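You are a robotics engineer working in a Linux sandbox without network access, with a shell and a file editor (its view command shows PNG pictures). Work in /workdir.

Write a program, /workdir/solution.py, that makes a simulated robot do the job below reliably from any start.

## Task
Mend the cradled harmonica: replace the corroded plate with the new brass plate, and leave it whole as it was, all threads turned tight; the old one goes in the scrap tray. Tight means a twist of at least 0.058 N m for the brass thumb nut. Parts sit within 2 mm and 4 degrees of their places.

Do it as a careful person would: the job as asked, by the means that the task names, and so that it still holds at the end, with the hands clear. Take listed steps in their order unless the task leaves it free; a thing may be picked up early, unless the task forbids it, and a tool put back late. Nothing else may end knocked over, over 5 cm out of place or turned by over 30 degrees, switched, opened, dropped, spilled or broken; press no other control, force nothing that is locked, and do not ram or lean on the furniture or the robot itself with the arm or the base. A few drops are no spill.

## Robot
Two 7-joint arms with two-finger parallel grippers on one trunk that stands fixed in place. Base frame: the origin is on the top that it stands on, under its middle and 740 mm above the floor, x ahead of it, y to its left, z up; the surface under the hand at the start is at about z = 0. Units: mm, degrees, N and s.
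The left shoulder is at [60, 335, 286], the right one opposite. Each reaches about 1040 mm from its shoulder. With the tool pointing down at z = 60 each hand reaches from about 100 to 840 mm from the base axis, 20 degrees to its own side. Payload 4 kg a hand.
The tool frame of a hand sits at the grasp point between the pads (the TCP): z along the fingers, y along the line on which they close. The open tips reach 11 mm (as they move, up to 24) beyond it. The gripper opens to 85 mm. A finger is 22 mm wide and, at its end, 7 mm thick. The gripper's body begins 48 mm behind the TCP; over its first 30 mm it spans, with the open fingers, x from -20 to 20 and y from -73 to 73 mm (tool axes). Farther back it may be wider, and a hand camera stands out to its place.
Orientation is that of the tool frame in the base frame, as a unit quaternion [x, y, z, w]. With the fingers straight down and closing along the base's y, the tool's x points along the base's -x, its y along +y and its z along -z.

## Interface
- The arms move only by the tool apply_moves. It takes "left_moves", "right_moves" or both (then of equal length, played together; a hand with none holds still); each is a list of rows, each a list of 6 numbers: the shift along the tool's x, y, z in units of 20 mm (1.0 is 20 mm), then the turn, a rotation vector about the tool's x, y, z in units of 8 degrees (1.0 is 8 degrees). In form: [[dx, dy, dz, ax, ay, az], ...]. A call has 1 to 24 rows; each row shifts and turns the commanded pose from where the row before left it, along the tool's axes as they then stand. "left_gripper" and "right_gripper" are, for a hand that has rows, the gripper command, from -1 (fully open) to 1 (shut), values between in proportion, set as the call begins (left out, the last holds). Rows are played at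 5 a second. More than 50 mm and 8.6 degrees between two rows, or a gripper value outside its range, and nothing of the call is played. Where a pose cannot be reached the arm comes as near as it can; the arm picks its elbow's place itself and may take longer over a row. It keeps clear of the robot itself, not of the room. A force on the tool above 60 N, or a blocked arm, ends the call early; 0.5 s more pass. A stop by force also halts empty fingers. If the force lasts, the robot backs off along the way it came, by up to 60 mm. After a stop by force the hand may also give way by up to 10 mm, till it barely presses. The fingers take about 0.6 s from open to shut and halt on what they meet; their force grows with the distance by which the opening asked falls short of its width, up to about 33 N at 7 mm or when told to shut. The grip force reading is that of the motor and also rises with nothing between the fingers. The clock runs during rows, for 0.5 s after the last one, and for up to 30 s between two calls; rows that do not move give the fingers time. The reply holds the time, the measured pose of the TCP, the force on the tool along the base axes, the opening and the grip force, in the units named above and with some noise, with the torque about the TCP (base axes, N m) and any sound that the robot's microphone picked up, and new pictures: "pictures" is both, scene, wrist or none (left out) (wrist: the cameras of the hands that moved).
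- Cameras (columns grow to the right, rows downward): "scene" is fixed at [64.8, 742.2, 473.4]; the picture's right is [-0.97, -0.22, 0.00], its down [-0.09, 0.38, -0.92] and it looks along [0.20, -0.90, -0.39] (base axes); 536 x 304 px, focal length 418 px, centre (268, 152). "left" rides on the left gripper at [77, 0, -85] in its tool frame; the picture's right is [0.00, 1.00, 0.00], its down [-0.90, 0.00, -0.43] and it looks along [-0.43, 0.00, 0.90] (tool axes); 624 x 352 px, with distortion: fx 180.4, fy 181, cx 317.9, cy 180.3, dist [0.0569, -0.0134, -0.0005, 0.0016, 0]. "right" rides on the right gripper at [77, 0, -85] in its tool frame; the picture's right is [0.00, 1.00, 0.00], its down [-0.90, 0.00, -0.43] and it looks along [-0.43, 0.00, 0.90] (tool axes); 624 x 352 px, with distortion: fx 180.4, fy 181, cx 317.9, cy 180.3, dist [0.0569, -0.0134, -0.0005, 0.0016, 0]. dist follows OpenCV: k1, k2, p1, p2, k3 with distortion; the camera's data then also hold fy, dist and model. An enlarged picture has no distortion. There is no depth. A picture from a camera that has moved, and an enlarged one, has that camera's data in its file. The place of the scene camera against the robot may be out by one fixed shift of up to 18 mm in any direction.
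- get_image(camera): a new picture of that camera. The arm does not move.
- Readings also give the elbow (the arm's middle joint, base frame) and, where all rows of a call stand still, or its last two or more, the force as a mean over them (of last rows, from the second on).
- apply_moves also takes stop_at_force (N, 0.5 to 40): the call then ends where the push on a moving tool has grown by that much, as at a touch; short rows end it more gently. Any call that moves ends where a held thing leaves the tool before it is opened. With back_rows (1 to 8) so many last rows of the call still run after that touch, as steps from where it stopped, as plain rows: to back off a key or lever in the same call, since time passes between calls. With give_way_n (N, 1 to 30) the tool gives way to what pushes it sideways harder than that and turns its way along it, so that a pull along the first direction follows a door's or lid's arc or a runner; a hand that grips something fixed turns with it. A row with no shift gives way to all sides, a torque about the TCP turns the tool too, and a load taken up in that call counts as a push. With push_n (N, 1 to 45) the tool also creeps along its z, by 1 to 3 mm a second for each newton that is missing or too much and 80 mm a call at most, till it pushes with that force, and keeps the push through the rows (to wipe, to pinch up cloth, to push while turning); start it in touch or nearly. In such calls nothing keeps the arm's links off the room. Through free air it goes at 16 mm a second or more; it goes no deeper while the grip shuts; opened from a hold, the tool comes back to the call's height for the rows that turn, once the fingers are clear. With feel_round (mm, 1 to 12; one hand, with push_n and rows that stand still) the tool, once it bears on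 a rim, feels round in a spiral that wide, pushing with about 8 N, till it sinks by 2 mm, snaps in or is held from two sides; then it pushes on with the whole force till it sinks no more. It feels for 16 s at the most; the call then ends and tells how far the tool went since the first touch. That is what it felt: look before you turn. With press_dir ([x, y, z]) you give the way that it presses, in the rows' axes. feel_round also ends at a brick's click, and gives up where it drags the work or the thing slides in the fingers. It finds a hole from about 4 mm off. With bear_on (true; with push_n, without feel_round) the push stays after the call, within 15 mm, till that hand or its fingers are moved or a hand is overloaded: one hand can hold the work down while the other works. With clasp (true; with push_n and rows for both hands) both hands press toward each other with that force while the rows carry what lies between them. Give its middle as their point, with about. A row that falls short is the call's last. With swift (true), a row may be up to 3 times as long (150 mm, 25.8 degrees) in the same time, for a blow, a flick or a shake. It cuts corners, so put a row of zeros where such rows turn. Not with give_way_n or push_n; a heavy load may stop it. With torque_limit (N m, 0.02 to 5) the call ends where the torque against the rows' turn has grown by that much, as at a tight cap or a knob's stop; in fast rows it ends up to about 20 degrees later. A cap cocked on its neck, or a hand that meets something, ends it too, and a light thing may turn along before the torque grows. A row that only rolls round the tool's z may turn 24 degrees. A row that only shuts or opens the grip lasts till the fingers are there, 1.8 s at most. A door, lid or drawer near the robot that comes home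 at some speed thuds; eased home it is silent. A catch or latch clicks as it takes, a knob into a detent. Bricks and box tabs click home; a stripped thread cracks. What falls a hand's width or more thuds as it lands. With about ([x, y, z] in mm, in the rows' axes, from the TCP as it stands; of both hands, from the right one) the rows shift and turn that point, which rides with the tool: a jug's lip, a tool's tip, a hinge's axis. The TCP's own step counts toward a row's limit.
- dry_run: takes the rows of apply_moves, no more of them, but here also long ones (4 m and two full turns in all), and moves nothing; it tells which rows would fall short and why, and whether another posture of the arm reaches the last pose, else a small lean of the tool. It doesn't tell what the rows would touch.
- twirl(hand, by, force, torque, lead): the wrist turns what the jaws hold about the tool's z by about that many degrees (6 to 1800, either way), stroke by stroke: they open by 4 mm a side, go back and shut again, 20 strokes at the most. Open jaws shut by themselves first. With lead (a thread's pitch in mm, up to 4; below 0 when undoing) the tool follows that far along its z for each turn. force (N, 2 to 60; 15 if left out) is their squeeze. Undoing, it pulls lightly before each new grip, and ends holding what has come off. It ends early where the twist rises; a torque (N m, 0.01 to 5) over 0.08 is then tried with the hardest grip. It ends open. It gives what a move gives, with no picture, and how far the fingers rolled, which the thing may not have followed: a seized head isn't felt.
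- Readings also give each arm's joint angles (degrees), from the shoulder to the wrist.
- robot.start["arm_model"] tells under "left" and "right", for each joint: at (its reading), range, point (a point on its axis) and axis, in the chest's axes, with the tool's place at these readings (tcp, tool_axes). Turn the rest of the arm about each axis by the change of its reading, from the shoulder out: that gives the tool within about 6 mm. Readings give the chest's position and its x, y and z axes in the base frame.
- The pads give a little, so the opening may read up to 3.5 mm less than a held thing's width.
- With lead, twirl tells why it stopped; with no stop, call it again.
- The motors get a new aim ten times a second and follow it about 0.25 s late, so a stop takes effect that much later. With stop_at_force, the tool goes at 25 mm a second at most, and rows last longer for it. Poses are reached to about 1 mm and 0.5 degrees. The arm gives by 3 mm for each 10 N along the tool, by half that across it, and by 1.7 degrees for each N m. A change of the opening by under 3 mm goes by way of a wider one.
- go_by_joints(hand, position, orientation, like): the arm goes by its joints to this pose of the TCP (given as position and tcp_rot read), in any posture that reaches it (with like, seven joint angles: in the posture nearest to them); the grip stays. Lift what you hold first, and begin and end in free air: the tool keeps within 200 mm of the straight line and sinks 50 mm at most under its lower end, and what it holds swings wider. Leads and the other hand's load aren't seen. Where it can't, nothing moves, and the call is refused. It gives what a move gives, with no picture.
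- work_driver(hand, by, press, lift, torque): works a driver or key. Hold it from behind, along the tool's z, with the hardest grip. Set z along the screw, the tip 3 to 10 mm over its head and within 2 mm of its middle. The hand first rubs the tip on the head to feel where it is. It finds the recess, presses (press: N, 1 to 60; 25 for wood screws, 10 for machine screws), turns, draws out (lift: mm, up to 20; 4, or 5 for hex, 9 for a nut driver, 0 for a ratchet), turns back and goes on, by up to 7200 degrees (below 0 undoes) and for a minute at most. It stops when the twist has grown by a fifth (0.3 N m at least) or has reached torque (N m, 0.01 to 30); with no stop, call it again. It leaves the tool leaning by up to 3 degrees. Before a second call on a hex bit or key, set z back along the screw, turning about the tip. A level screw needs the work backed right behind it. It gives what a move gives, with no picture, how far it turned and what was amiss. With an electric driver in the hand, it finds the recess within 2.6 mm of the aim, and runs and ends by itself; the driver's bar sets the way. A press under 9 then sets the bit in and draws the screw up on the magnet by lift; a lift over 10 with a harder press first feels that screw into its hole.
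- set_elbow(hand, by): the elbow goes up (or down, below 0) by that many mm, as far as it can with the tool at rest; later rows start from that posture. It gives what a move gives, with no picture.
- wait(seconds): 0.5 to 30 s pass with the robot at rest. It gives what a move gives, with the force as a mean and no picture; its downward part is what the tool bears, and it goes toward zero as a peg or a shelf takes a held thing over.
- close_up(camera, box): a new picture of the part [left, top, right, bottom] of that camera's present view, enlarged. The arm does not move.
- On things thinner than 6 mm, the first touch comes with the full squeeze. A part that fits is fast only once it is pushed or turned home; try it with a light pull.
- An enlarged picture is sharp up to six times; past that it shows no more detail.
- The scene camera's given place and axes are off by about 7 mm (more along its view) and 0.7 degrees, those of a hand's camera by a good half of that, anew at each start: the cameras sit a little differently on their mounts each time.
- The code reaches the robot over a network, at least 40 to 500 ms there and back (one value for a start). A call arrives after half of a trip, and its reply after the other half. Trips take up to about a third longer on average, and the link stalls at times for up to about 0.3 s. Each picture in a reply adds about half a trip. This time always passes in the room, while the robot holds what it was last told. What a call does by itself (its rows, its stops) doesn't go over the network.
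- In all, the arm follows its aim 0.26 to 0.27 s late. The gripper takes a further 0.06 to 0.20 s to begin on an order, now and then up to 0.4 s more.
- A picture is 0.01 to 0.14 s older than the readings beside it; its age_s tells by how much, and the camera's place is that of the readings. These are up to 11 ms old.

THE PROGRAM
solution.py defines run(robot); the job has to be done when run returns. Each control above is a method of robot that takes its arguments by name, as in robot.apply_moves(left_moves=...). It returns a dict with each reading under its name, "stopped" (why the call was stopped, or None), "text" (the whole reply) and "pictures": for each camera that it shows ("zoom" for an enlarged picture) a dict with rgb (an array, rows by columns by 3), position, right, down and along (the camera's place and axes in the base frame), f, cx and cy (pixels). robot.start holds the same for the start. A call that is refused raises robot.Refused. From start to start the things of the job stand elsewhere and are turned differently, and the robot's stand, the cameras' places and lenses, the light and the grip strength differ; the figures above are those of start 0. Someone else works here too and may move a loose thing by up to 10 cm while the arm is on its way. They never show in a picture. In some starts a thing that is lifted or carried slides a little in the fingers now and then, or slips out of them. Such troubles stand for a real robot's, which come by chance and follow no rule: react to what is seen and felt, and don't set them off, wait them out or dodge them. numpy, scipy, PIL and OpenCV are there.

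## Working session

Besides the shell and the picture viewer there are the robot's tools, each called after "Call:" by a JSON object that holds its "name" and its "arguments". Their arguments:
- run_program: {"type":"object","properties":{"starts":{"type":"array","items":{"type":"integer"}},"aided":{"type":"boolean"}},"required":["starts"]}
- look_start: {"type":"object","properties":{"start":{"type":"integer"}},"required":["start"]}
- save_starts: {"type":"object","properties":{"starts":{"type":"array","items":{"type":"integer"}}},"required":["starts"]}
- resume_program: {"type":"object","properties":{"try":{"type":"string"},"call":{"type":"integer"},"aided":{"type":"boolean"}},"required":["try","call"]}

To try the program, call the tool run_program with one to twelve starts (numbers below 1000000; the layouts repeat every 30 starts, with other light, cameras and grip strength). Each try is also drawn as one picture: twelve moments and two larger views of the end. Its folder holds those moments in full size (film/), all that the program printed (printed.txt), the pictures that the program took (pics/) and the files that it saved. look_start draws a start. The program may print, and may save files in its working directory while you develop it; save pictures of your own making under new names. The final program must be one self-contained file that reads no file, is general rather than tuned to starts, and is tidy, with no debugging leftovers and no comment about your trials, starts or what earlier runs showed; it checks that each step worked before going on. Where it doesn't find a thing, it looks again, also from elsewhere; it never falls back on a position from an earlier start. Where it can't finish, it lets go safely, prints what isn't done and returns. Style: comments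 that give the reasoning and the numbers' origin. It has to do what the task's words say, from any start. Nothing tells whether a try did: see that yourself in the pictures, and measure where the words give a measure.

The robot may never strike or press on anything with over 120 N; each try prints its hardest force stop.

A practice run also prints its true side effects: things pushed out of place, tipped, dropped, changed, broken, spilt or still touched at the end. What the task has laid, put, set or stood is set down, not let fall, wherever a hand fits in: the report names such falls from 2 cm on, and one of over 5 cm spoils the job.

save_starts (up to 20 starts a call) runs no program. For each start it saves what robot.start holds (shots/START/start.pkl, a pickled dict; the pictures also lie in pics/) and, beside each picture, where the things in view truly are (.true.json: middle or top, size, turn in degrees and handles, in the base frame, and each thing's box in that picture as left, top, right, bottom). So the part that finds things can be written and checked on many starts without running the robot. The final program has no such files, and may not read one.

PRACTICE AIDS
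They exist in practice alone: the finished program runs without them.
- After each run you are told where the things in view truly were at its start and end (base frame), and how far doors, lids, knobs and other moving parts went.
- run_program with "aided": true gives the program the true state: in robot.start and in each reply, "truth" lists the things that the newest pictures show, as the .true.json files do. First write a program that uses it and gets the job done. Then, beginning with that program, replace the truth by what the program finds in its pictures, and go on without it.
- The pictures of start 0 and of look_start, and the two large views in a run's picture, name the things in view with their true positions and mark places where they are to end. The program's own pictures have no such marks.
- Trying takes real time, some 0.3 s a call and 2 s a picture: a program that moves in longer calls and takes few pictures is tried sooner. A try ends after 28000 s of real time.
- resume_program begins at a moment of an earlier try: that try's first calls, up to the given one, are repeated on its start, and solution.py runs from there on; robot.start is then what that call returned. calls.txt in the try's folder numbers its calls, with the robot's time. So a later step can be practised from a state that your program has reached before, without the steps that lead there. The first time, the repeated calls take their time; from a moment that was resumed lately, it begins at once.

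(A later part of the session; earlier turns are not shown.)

View /tmp/m.png

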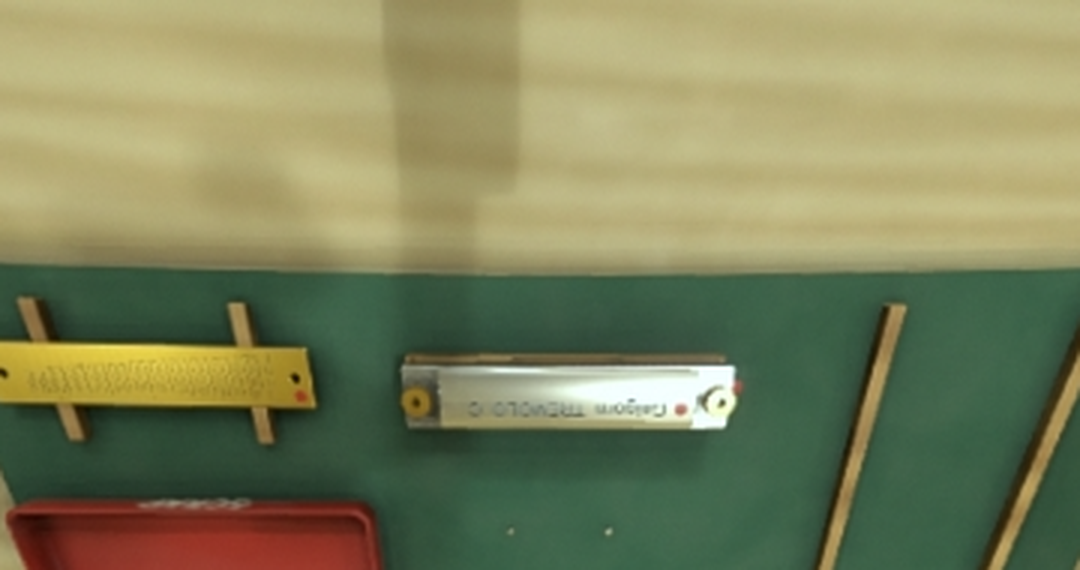

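```bash
cd /workdir && ls && ls dev && cat build.sh && cat dev/a_vision.py
```

```text
__pycache__
build.sh
crop.py
dev
dev_v1
dev_v2
dev_v3
dev_v4
dev_v5
ends.sh
lg.sh
mont.py
pics
runs
shots
solution.py
start0
truths.py
a_vision.py
b_hand.py
c_job.py
e1.py
e10.py
e11.py
e12.py
e13.py
e2.py
e3.py
e4.py
e5.py
e6.py
e7.py
e8.py
e9.py
lib0.py
lib1.py
lib2.py
load.py
t1.py
t2.py
t3.py
vis.py
x1.py
x10.py
x11.py
x12.py
x2.py
x3.py
x4.py
x5.py
x6.py
x7.py
x8.py
x9.py
z_dbg.py
#!/bin/bash
cd /workdir
if [ "$1" = final ]; then cat dev/a_vision.py dev/b_hand.py dev/c_job.py | grep -v '#dbg$' > solution.py
else cat dev/a_vision.py dev/b_hand.py dev/c_job.py dev/z_dbg.py $1 > solution.py; fi
python3 -m py_compile solution.py && echo built
"""Mends the cradled harmonica with the right hand and its camera.

Lengths are in mm and angles in degrees, in the base frame. A heading is the
direction in the table's plane in which the tool's x, and so the camera's side
of the hand, points; for a long part it is the direction of its red dot.
"""
from collections import namedtuple
from contextlib import suppress
from functools import partial
from itertools import islice, product

import cv2
import numpy as np
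from scipy.optimize import least_squares
from scipy.spatial.transform import Rotation as Rot

BOARD = 9.0
RAIL = 17.0
LENGTH = 162.0
HALF_SPAN = 73.0
HOLE = 2.55
STUD_TIP = 47.5
NUT_SEAT, NUT_FREE, NUT_HEIGHT = 41.2, 45.4, 11.0
NUT_RINGS = (2.25, 6.6)
BOSS_RING = (4.2,)
STUD_RINGS = (1.0, 2.0)
TRAY = (200.0, 70.0)

Part = namedtuple("Part", "name width seat face top tips colour carry", defaults=[52.5])
COVER = Part("top cover", 28, 40.2, 1.0, 5.8, 0.6, "metal")
SILVER = Part("silver plate", 30, 38.4, 1.8, 1.8, -3.8, "metal")
COMB = Part("comb", 28, 28.4, 10.0, 10.0, 2.5, "brown")
OLD = Part("corroded plate", 30, 26.6, 1.8, 1.8, -1.7, "olive", 57.0)
BRASS = Part("brass plate", 30, 26.6, 1.8, 1.8, -3.5, "brass", 57.0)
NUTS = [Part(f"{side} nut", 13.2, NUT_SEAT, NUT_HEIGHT, NUT_HEIGHT, 2.8, "brass") for side in ("left", "right")]

Place = namedtuple("Place", "centre heading pitch tipped", defaults=[0.0, 0])
Hold = namedtuple("Hold", "shift lean")


class Trouble(Exception):
    """A step didn't work."""


class Lost(Trouble):
    """The harmonica isn't where it was taken to be."""


class Stopped(Trouble):
    """A move didn't get to its end."""


class Slipped(Trouble):
    """The hand no longer holds what it took."""


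def along(heading):
    return np.array([np.cos(np.radians(heading)), np.sin(np.radians(heading)), 0.0])


def heading_of(vector):
    """Between -90 and 270: the wrist's range is centred on 90."""
    return (np.degrees(np.arctan2(vector[1], vector[0])) + 90) % 360 - 90


def at_height(point, z):
    return np.array([point[0], point[1], z], float)


def apart(a, b):
    return float(np.hypot(a[0] - b[0], a[1] - b[1]))


def frame(place):
    return Rot.from_euler("ZY", [place.heading, -place.pitch], degrees=True)


def holes_of(part, place):
    return place.centre + frame(place).apply([[HALF_SPAN, 0, part.face], [-HALF_SPAN, 0, part.face]])


def toward(heading, other):
    """Of a line's two directions, the one nearer to the other heading."""
    return heading_of(along(heading) * (1 if along(heading) @ along(other) >= 0 else -1))


# ---------------------------------------------------------------- seeing

class View:
    """One picture, with the camera's place corrected by the error of its mount."""

    def __init__(self, picture, mount, laden=False):
        self.picture, self.laden = picture, laden
        self.rgb = np.asarray(picture["rgb"], np.float32)
        self.lens = np.array([picture["f"], picture.get("fy", picture["f"])])
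        self.centre = np.array([picture["cx"], picture["cy"]])
        self.dist = picture.get("dist", np.zeros(5))
        self.remount(mount)

    def remount(self, mount):
        axes = np.array([self.picture[k] for k in ("right", "down", "along")], float).T
        self.eye = np.array(self.picture["position"], float) + axes @ mount[:3]
        self.axes = axes @ Rot.from_rotvec(np.radians(mount[3:])).as_matrix()

    def slopes(self, points):
        q = (np.asarray(points, float) - self.eye) @ self.axes
        depth = np.maximum(q[..., 2], 1e-3)
        return np.clip(q[..., 0] / depth, -2, 2), np.clip(q[..., 1] / depth, -1.2, 1.2)

    def pixels(self, points):
        x, y = self.slopes(points)
        k1, k2, p1, p2, k3 = self.dist
        r = x * x + y * y
        gain = 1 + r * (k1 + r * (k2 + r * k3))
        u = x * gain + 2 * p1 * x * y + p2 * (r + 2 * x * x)
        v = y * gain + 2 * p2 * x * y + p1 * (r + 2 * y * y)
        return np.stack([u, v], -1) * self.lens + self.centre

    def sample(self, points):
        uv = self.pixels(points).astype(np.float32)
        image = cv2.remap(self.rgb, uv[..., 0], uv[..., 1], cv2.INTER_CUBIC, borderMode=cv2.BORDER_REPLICATE)
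        return np.maximum(image, 0)

    def shows(self, points):
        """Whether the points are in the picture and clear of the wedge that the fingers fill."""
        uv = self.pixels(points)
        x, y = self.slopes(points)
        fingers = (y > 0.12) & (np.abs(x) < 0.45 + 1.3 * (y - 0.12))
        load = self.laden & (np.abs(x) < 0.19) & (y > -0.62)
        return (uv > 0).all(-1) & (uv < np.array(self.rgb.shape[1::-1]) - 1).all(-1) & ~fingers & ~load

    def slide(self, point, z):
        """The point at another height on the same line of sight."""
        return self.eye + (point - self.eye) * (z - self.eye[2]) / (point[2] - self.eye[2])


def level_grid(centre, half, res):
    steps = np.arange(-int(half / res), int(half / res) + 1) * res
    x, y = np.meshgrid(steps, steps)
    return np.asarray(centre, float) + np.stack([x, y, 0 * x], -1)


def colours(image):
    """Sorts pixels by the ratios of their channels, which shade and exposure hardly change."""
    r, g, b = np.moveaxis(np.log(image + 8), -1, 0)
    green, red = g - r > 0.1, g - r < -0.62
    brass = (b - g < -0.62) & ~red & ~green
    return {"green": green, "red": red, "brass": brass,
            "metal": ~green & (g - r > -0.25) & (b - g > -0.42),
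            "brown": ~green & ~brass & (g - r > -0.75),
            "olive": ~red & (b - g < -0.4) & (g < np.log(130))}


def edge_field(image, blur, faint):
    """Edge directions as doubled angles, so that light on dark and dark on light count alike."""
    level = cv2.GaussianBlur(np.log(image + 20), (0, 0), blur)
    gx, gy = (cv2.Sobel(level, cv2.CV_32F, dx, 1 - dx, scale=1 / 8) for dx in (1, 0))
    power = (gx * gx + gy * gy).sum(-1) + faint ** 2
    return (gx * gx - gy * gy).sum(-1) / power, (2 * gx * gy).sum(-1) / power


def gather(image, points, weights):
    """For each pixel, the weighted mean of the image at these offsets from it."""
    half = np.ceil(np.abs(points).max(0)).astype(int) + 1
    kernel = np.zeros((2 * half[1] + 1, 2 * half[0] + 1), np.float32)
    at = np.round(points + half).astype(int)
    np.add.at(kernel, (at[:, 1], at[:, 0]), weights / len(points))
    return cv2.filter2D(image.astype(np.float32), -1, kernel, borderType=cv2.BORDER_CONSTANT)


def edge_match(field, points, normals):
    """For each pixel, how well (-1 to 1) the edges round it follow an outline."""
    return gather(field[0], points, np.cos(2 * normals)) + gather(field[1], points, np.sin(2 * normals))


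FINE = 0.15
TURN = np.arange(72) * np.pi / 36
SPOKES = np.stack([np.cos(TURN), np.sin(TURN), 0 * TURN], -1)


def fit_ring(view, centre, radius):
    """The middle of the circle through the steepest place on each spoke, outliers weighted down."""
    steps = np.arange(-0.65, 0.66, 0.04)
    rows = np.c_[SPOKES[:, :2], np.ones(len(TURN))]
    for _ in range(2):
        level = np.sqrt(view.sample(centre + SPOKES[:, None] * (radius + steps)[None, :, None]) + 5)
        level = cv2.GaussianBlur(level, (0, 0), 2, sigmaY=0.6)
        slope = np.linalg.norm(cv2.Sobel(level, -1, 1, 0), axis=-1)[:, 5:-5]
        found = steps[5:-5][slope.argmax(1)]
        trust = np.minimum(slope.max(1) / (np.median(slope.max(1)) + 1e-6), 1)
        fit = np.zeros(3)
        for width in (0.4, 0.25, 0.15, 0.1):
            weight = trust / (1 + ((found - rows @ fit) / width) ** 2)
            fit = np.linalg.lstsq(rows * weight[:, None], found * weight, rcond=None)[0]
        centre = centre + [fit[0], fit[1], 0]
    return centre


def ring_map(view, guess, radii, reach, margin):
    """A fine grid round the guess, its edges, and how well circles about each of its points fit."""
    grid = level_grid(guess, reach + margin, FINE)
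    field = edge_field(view.sample(grid), 0.2 / FINE, 0.12 * FINE)
    score = np.mean([edge_match(field, SPOKES[:, :2] * r / FINE, TURN) for r in radii], 0)
    score[np.linalg.norm(grid - guess, axis=-1) > reach] = -1
    return grid, field, score


def find_ring(radii, view, guesses, reach):
    """The middle of level, concentric circles near one of the guesses, or None."""
    best, middle = 0.6, None
    for guess in guesses:
        grid, _, score = ring_map(view, guess, radii, reach, max(radii) + 1)
        if score.max() > best:
            best, middle = score.max(), grid[np.unravel_index(score.argmax(), score.shape)]
    log("ring", radii, "score %.2f" % best, "at", middle, "from", guesses[0])  #dbg
    return None if middle is None else fit_ring(view, middle, radii[0])


def find_hole(part, view, guesses, reach):
    """The middle of the hole in one end of the part near one of the guesses, or None.

    The red dot and the spots of rust are just as round, so the part's end has to fit as well:
    the hole lies on the middle line, 8 mm from the end.
    """
    t, end, flank = np.linspace(-0.85, 0.85, 20), LENGTH / 2 - HALF_SPAN, 0.5j * part.width
    turns = np.radians(np.arange(0, 360, 2))[:, None]
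    rim = np.r_[end + t * flank, t * end + flank, t * end - flank] * np.exp(1j * turns) / FINE
    normals = 2 * (turns + np.repeat([0, np.pi / 2, np.pi / 2], len(t)))
    best, middle = 0.72, None
    for guess in guesses:
        grid, field, ring = ring_map(view, guess, [HOLE], reach, 18)
        for at in peaks(grid, ring, 4, 3):
            on = (np.rint(at[0] + rim.imag).astype(int), np.rint(at[1] + rim.real).astype(int))
            if ring[at] > 0.5:
                score = (ring[at] + (field[0][on] * np.cos(normals) + field[1][on] * np.sin(normals)).mean(1).max()) / 2
                if score > best:
                    best, middle = score, grid[at]
    log("hole", "score %.2f" % best, "at", middle, "from", guesses[0])  #dbg
    return None if middle is None else fit_ring(view, middle, HOLE)


def crossing(first, a, second, b):
    """Where the lines of sight to a and b meet, or None if they pass more than 1 mm apart."""
    u, v = a - first.eye, b - second.eye
    s, t = np.linalg.lstsq(np.c_[u, -v], second.eye - first.eye, rcond=None)[0]
    point = first.eye + s * u
    return point if np.linalg.norm(point - second.eye - t * v) < 1 else None


def redness(view, hole, outward):
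    """How much redder than the rest the reddest 3 mm patch at this end of a part is, the hole left out."""
    a, b = np.meshgrid(np.arange(-22, 6, 0.5), np.arange(-12, 12, 0.5))
    points = hole + a[..., None] * along(outward) + b[..., None] * along(outward + 90)
    r, g, _ = np.moveaxis(np.log(view.sample(points) + 8), -1, 0)
    return float(cv2.blur((r - g - np.median(r - g)) * (np.hypot(a, b) > 4), (6, 6)).max())


def box_points(size, heading, step):
    """Points that fill a rectangle about the origin, and how far inside its edge each lies."""
    a, b = np.meshgrid(*[np.linspace(-s / 2, s / 2, int(s / step) + 1) for s in size])
    inset = np.minimum(size[0] / 2 - np.abs(a), size[1] / 2 - np.abs(b)).ravel()
    return np.outer(a, along(heading)[:2]) + np.outer(b, along(heading + 90)[:2]), inset


def outline(size, heading):
    """Points on a rectangle's sides, with their normals; the ends count as much as the flanks."""
    t = np.linspace(-0.45, 0.45, 30)
    u, v = along(heading)[:2] * size[0], along(heading + 90)[:2] * size[1]
    points = [np.outer(t, u) + v / 2, np.outer(t, u) - v / 2, np.outer(t, v) + u / 2, np.outer(t, v) - u / 2]
    return np.vstack(points), np.radians(heading + np.repeat([90, 90, 0, 0], len(t)))


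def score_boxes(view, near, reach, size, colour, headings, res):
    """For each point of a grid, the best heading of the rectangle there and its score (up to 1)."""
    grid = level_grid(near, reach + size[0] / 2 + 12, res)
    image, seen = view.sample(grid), view.shows(grid)
    field = [part * seen for part in edge_field(image, 1.2, 0.03 * res)]
    match = np.where(seen, colours(image)[colour], 0.4)
    best, turn = np.full(seen.shape, -1.0), np.zeros(seen.shape)
    for heading in headings:
        points, inset = box_points(np.add(size, 16), heading, res)
        inside, outside = inset > 10, inset < 5
        contrast = inside / inside.mean() - outside / outside.mean()
        edge, normals = outline(size, heading)
        score = 0.6 * gather(match, points / res, contrast) + 0.4 * edge_match(field, edge / res, normals)
        turn[score > best] = heading
        best = np.maximum(best, score)
    best[np.linalg.norm(grid - near, axis=-1) > reach] = -1
    return grid, turn, best


def peaks(grid, score, count, gap):
    """Indices of the highest scores, at least the gap apart."""
    score = score.copy()
    for _ in range(count):
        at = np.unravel_index(score.argmax(), score.shape)
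        score[np.linalg.norm(grid - grid[at], axis=-1) < gap] = -np.inf
        yield at


def refine_box(view, guess, heights, size, colour, res=1.2):
    """The best fit of the rectangle within 9 mm and 4 degrees of the guess, as (score, place)."""
    fits = []
    for z in heights:
        grid, turn, score = score_boxes(view, view.slide(guess.centre, z), 9, size, colour,
                                        guess.heading + np.arange(-4, 5), res)
        at, = peaks(grid, score, 1, 0)
        fits.append((score[at], Place(grid[at], turn[at] % 180)))
    return max(fits, key=lambda fit: fit[0])


def find_boxes(view, near, reach, heights, size, colour, count):
    """The likeliest places of a level rectangle of this size and colour, as (score, place), best first."""
    grid, turn, score = score_boxes(view, at_height(near, np.mean(heights)), reach, size, colour,
                                    np.arange(0, 180, 5), 3.0)
    found = [refine_box(view, Place(grid[at], turn[at]), heights, size, colour) for at in peaks(grid, score, count, 20)]
    log("boxes", colour, [("%.2f" % s, p.centre, float(p.heading)) for s, p in found])  #dbg
    return sorted(found, key=lambda fit: -fit[0])


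def tray_is_at(view, tray):
    """Whether it is red 6 mm inside, and not red 6 mm outside, each side of the tray that is in sight."""
    for margin in (-12, 12):
        edge, _ = outline(np.add(TRAY, margin), tray.heading)
        points = (tray.centre + np.c_[edge, np.zeros(len(edge))]).reshape(4, -1, 3)
        seen = view.shows(points)
        wrong = (colours(view.sample(points))["red"] != (margin < 0)) & seen
        log("tray sides", margin, wrong.sum(1), seen.sum(1))  #dbg
        if (wrong.sum(1) > 0.3 * seen.sum(1) + 2).any():
            return False
    return True


def find_nuts(view, near, reach, count):
    """The likeliest places of a nut: a brass patch of its size with an edge all round."""
    res = 0.7
    grid = level_grid(near, reach + 15, res)
    image, seen = view.sample(grid), view.shows(grid)
    kinds = colours(image)
    match = (0.7 * kinds["brass"] + 0.3 * ~kinds["green"]) * seen
    field = [part * seen for part in edge_field(image, 1.2, 0.03 * res)]
    ring = SPOKES[:, :2] / res
    score = gather(match, ring * 4.5, 1.0) - gather(match, ring * 11, 1.0) + 0.5 * edge_match(field, ring * 7, TURN)
    score[np.linalg.norm(grid - near, axis=-1) > reach] = -1
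    log("nuts", [("%.2f" % score[at], grid[at]) for at in peaks(grid, score, count, 12)])  #dbg
    return [grid[at] for at in peaks(grid, score, count, 12)]


def find_lying_nut(view, guess, reach):
    """The place of a nut that lies on its side on the board, heading the way its boss points, or None.

    From above it shows as a barrel of 8 by 14 mm with a boss of 3 by 8 mm.
    """
    res = 0.4
    grid = level_grid(view.slide(guess, BOARD + 7), reach + 14, res)
    kinds = colours(view.sample(grid))
    match = 0.5 * kinds["brass"] + 0.5 * ~kinds["green"]
    a, b = (axis.ravel() for axis in np.mgrid[-6.4:9.6:res, -9.2:9.3:res])
    inside = ((np.abs(a) < 4) & (np.abs(b) < 6.9)) | ((a > 0) & (a < 7.2) & (np.abs(b) < 4))
    contrast = inside / inside.mean() - ~inside / (~inside).mean()
    best, place = 0.72, None
    for heading in range(-90, 270, 5):
        score = gather(match, (np.outer(a, along(heading)) + np.outer(b, along(heading + 90)))[:, :2] / res, contrast)
        at, = peaks(grid, score, 1, 0)
        if score[at] > best:
            best, place = score[at], Place(at_height(grid[at], BOARD), heading, tipped=90)
    log("lying %.2f" % best, place)  #dbg
    return place


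class FreeRoom:
    """A map of the bare, green board, from which places to put things are handed out."""
    RES = 1.5

    def __init__(self, view, centre):
        self.grid = level_grid(at_height(centre, BOARD), 250, self.RES)
        self.free = colours(view.sample(self.grid))["green"] & view.shows(self.grid)

    def crowding(self, sizes, heading, margin):
        shapes = [box_points(np.add(size, margin), heading, self.RES)[0] / self.RES for size in sizes]
        return sum(1 - gather(self.free, shape, 1.0) for shape in shapes)

    def claim(self, near, heading, sizes):
        """A place near the given one where all these concentric rectangles are free, roomy if it can be."""
        options = []
        for turn in (0, 90):
            crowded = self.crowding(sizes, heading + turn, 0)
            cost = (np.linalg.norm(self.grid - near, axis=-1) + turn / 3 + 8000 * crowded
                    + 200 * self.crowding(sizes, heading + turn, 16))
            at = np.unravel_index(cost.argmin(), cost.shape)
            options.append((cost[at], crowded[at], Place(self.grid[at], heading + turn)))
        _, crowded, place = min(options, key=lambda option: option[0])
        log("claim", place, crowded)  #dbg
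        if crowded > 0.03:
            raise Trouble("there is no room on the board to put the parts down")
        inside = np.abs(frame(place).inv().apply((self.grid - place.centre).reshape(-1, 3))[:, :2])
        for size in sizes:
            self.free &= ~(inside < np.divide(size, 2)).all(1).reshape(self.free.shape)
        return place
```

```bash
cd /workdir && cat dev/b_hand.py
```

```text
# ---------------------------------------------------------------- moving

SHOULDER = np.array([60.0, -335.0, 286.0])
WRIST = 309.5
CAMERA = np.array([77.0, 0.0, -85.0])
STILL = [[0.0] * 6]
HOVER = 90.0
RIGHT_REST = ([280, 50, 235], 90, 0, [60, 22, 0, 90, 0, 68, 30])
LEFT_REST = ([290, 570, 340], 0, 0, [-46, 3, 0, 97, 0, 80, 46])


def facing(heading, lean=0.0):
    """The tool pointing down; a lean swings the fingers toward the heading."""
    return Rot.from_euler("ZY", [heading + 180, 180 + lean], degrees=True)


def tip_reach(width):
    """How far the fingertips stand beyond the TCP at this opening."""
    return float(np.interp(width, [14, 30, 40, 60, 85], [24.4, 23.4, 22.4, 18.6, 10.9]))


def in_reach(point, heading, lean=0.0):
    """The elbow's range keeps the wrist 243 to 735 mm from the shoulder; the trunk and the arms' feet take 120 mm.

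    The upper arm (421 mm) stands straight up when the wrist is a forearm (314 mm) from the point
    above the shoulder. There joints 1 and 3 wind up against each other, so the wrist keeps away.
    """
    turn = facing(heading, lean)
    wrist = point - turn.apply([0, 0, WRIST])
    posts = (SHOULDER, SHOULDER * [1, -1, 1], SHOULDER * 0)
    clear = all(apart(p, post) > 120 for p in (point, point + turn.apply(CAMERA), wrist) for post in posts)
    return clear and 248 < np.linalg.norm(wrist - SHOULDER) < 726 and np.linalg.norm(wrist - SHOULDER - [0, 0, 421]) > 345


def pose_for(place, hold):
    """The hand's (point, heading, lean) when what it holds is at this place."""
    return place.centre + frame(place).apply(hold.shift), place.heading, place.pitch + hold.lean


class Hand:
    """One hand. Rows are relative to the commanded pose, so that pose is tracked as the aim."""

    def __init__(self, robot, side):
        self.robot, self.side = robot, side
        self.z_error = 0.0
        self.mount = np.zeros(6)
        self.held_width = None
        self.heading = 90.0
        self.lens = robot.start["pictures"][side]
        self.read(robot.start)
        self.anchor()

    def read(self, reply):
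        self.reply = reply
        own = {key[len(self.side) + 1:]: value for key, value in reply.items() if key.startswith(self.side)}
        self.p = np.array(own["position"], float) - [0, 0, self.z_error]
        self.turn = Rot.from_quat(own["tcp_rot"])
        ahead = self.turn.apply([1, 0, 0])
        self.heading += (heading_of(ahead) - self.heading + 180) % 360 - 180
        self.lean = np.degrees(np.arcsin(ahead[2]))
        self.width, self.joints = own["grip_width"], own["joint angles"]
        self.force = np.array(own.get("mean force", own["ft_force"]), float)

    def anchor(self):
        self.aim, self.aim_turn = self.p, self.turn

    def play(self, rows, width=None, **how):
        """Plays rows; returns why they were cut short, or None."""
        if width is not None:
            how[f"{self.side}_gripper"] = float(np.clip(1 - 2 * width / 85, -1, 1))
        for first in range(0, len(rows), 24):
            some = np.array(rows[first:first + 24], float)
            # Halfway through the rows' roll is within half a turn of wherever they stop.
            self.heading -= 4 * some[:, 5].sum()
            self.read(self.robot.apply_moves(**{f"{self.side}_moves": some.tolist()}, **how))
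            stop = self.reply["stopped"] or ("out of reach" if "out of reach" in self.reply["text"] else None)
            trace(self, rows, width, how)  #dbg
            # After a stop, and in calls that push, the robot aims anew from where the tool is.
            if stop or "push_n" in how:
                self.anchor()
            if self.held_width and (self.width < self.held_width - 3 or "left the tool" in (stop or "")):
                self.held_width = None
                raise Slipped("it slipped out of the fingers")
            if stop:
                return stop
        return None

    def move(self, point, heading=None, lean=0.0, step=25.0, width=None, still=0):
        """A straight move through free air; without a heading the hand doesn't turn."""
        point, start = np.array(point, float), self.aim_turn
        turn = start if heading is None else facing(heading, lean)
        swing = np.radians([0, 0, 0 if heading is None else heading - self.heading])
        rest = (start.inv() * Rot.from_rotvec(-swing) * turn).as_rotvec()
        angle = np.degrees(np.linalg.norm(swing) + np.linalg.norm(rest))
        n = int(np.ceil(max(np.linalg.norm(point - self.aim) / step, angle / 8, 1)))
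        turns = [Rot.from_rotvec(swing * i / n) * start * Rot.from_rotvec(rest * i / n) for i in range(n + 1)]
        rows = [np.r_[a.inv().apply(point - self.aim) / (20 * n), (a.inv() * b).as_rotvec(degrees=True) / 8]
                for a, b in zip(turns, turns[1:])]
        among_things = point[2] < min(HOVER - 1, self.aim[2] + 3)
        self.aim, self.aim_turn = point, turn
        stop = self.play(rows + STILL * still, width, **({"stop_at_force": 4} if among_things else {}))
        # Nearly shut fingers that have touched something count as holding it, and their leaving ends the call.
        if "left the tool" in (stop or ""):
            return self.move(point, heading, lean, step, still=still)
        if stop:
            raise Stopped(f"a move was stopped ({stop})")
        # Each reading is the aim plus scatter, so a share of it keeps the tracked aim from drifting.
        self.aim = point + 0.3 * (self.p - point)
        self.aim_turn = turn * Rot.from_rotvec(0.3 * (turn.inv() * self.turn).as_rotvec())

    def swing(self, point, heading, lean, posture):
        """Goes there by the joints, into the posture nearest to the given one."""
        try:
            reply = self.robot.go_by_joints(hand=self.side, position=list(map(float, point)), like=posture,
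                                            orientation=facing(heading, lean).as_quat().tolist())
        except self.robot.Refused as refusal:
            raise Stopped(f"a move was refused ({refusal})") from None
        self.heading = heading
        self.read(reply)
        self.anchor()
        trace(self, [], None, {'swing': 1})  #dbg
        if self.reply["stopped"]:
            raise Stopped(f"a move was stopped ({self.reply['stopped']})")

    def lower(self, point):
        """Goes down to the point; tells whether it met something before."""
        try:
            self.move(point, step=12)
        except Stopped:
            return True
        return False

    def settle(self, point, heading, lean=0.0, across=0.7, high=0.7, askew=0.6):
        """Every move lands with about 0.5 mm of scatter, so it is repeated till it lands close enough."""
        for attempt in range(40):
            slack = 1 + max(0, attempt - 12) * 0.06
            if (apart(self.p, point) < across * slack and abs(self.p[2] - point[2]) < high * slack
                    and np.degrees((facing(heading, lean).inv() * self.turn).magnitude()) < askew * slack):
                return
            self.move(point, heading, lean, step=4)
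        raise Trouble("the hand doesn't come to rest where it should")

    def roll(self, angle, width=None, **how):
        """Turns about the tool's z, clockwise from above; with a width, the fingers go there first."""
        n = max(int(np.ceil(abs(angle) / (8 if "about" in how else 24))), 1)
        self.aim_turn = self.aim_turn * Rot.from_euler("z", angle, degrees=True)
        return self.play(STILL * (width is not None) + [[0, 0, 0, 0, 0, angle / (8 * n)]] * n, width, **how)

    def rise(self, z, step=15.0):
        if z > self.p[2] + 1:
            self.move(at_height(self.p, z), step=step)

    def travel(self, point, heading, lean=0.0, width=None):
        """Up, across and down, so that nothing is swept off the board."""
        # Leaning takes joint 6 through zero, from where rows can bring the wrist back flipped.
        if not self.held_width and (self.joints[5] < 3 or abs(self.joints[4]) > 85):
            self.rise(170)
            self.swing(*RIGHT_REST)
        z = max(min(self.p[2], HOVER), point[2])
        if min(z, HOVER) > self.p[2] + 3:
            self.rise(min(z, HOVER))
        if abs(self.heading - heading) > 60 and abs(self.lean) < 2 and not self.held_width:
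            self.roll(self.heading - heading)
        self.move(at_height(point, z), heading, lean, width=width, still=1)
        if z > point[2] + 1:
            self.move(point, step=15, still=1)

    def nose(self, way, force, distance):
        """Creeps up (1) or down (-1). Unlike rows, this has next to no sideways scatter."""
        # The robot creeps by about 2.2 mm a second, or 0.45 mm a row, for each newton.
        rows = int(np.clip(distance / (0.45 * force), 3, 12))
        before = self.p[2]
        self.play(STILL * rows, push_n=force, press_dir=self.turn.inv().apply([0, 0, way]).tolist())
        return way * (self.p[2] - before)

    def sink(self, z, force=1.5):
        """Sinks to z; tells whether the tool came to bear on something before."""
        for _ in range(40):
            left = self.p[2] - z
            if left < 0.3:
                return False
            if self.nose(-1, force, 0.8 * left) < 0.25 and self.force[2] > 0.4 * force:
                break
        return True

    def rub(self):
        """Presses lightly and goes round a square of 4 mm, so that what rests on a rim slides into its place."""
        legs = ((1, 1), (-2, 0), (0, -2), (2, 0), (0, 2), (-1, -1))
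        self.play([[x / 40, y / 40, 0, 0, 0, 0] for x, y in legs for _ in range(4)], push_n=1.5)

    def sweep(self, way):
        """Slides the fingertips along what they rest on; gives up at a force that would move the board."""
        goal = self.p + way
        for _ in range(12):
            rest = at_height(goal - self.p, 0)
            if np.linalg.norm(rest) < 2 or np.hypot(*self.force[:2]) > 3:
                return
            row = self.turn.inv().apply(rest) / max(np.linalg.norm(rest) / 12, 1) / (20 * 4)
            self.play([[*row, 0, 0, 0]] * 4, push_n=1, press_dir=self.turn.inv().apply([0, 0, -1]).tolist())

    def draw_up(self, z, force=3.0):
        """Rises to z unless the load is caught; a pull of 3 N harms nothing."""
        while self.p[2] < z:
            if self.nose(1, force, z - self.p[2] + 1) < 0.3:
                return False
        return True

    def grip(self, width):
        self.held_width = None
        self.play(STILL * 2, width)

    def twirl(self, **how):
        reply = self.robot.twirl(hand=self.side, **how)
        self.read(reply)
        self.anchor()
        log("twirl", {k: v for k, v in reply.items() if not k.startswith(("left", "right", "chest", "text", "truth", "pictures"))}, self.heading)  #dbg
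        return reply

    def look(self):
        return View(self.robot.get_image(camera=self.side)["pictures"][self.side], self.mount, bool(self.held_width))

    def look_at(self, point, half=0.0):
        """A close-up of the place, at least so many mm to each side; 104 px of the view is six times."""
        axes = self.turn.apply([[0, 1, 0], [-0.903, 0, -0.43], [-0.43, 0, 0.903]])
        wide = View({**self.lens, "position": self.p + self.turn.apply(CAMERA),
                     "right": axes[0], "down": axes[1], "along": axes[2]}, self.mount)
        corners = wide.pixels(point + np.array([[-1, -1, 0], [-1, 1, 0], [1, -1, 0], [1, 1, 0]]) * half)
        middle = wide.pixels(point)
        low, high = np.minimum(corners.min(0), middle - [52, 36]), np.maximum(corners.max(0), middle + [52, 36])
        box = [int(v) for v in (*np.clip(low, 0, [600, 330]), *np.clip(high, 20, [624, 352]))]
        return View(self.robot.close_up(camera=self.side, box=box)["pictures"]["zoom"], self.mount)
```

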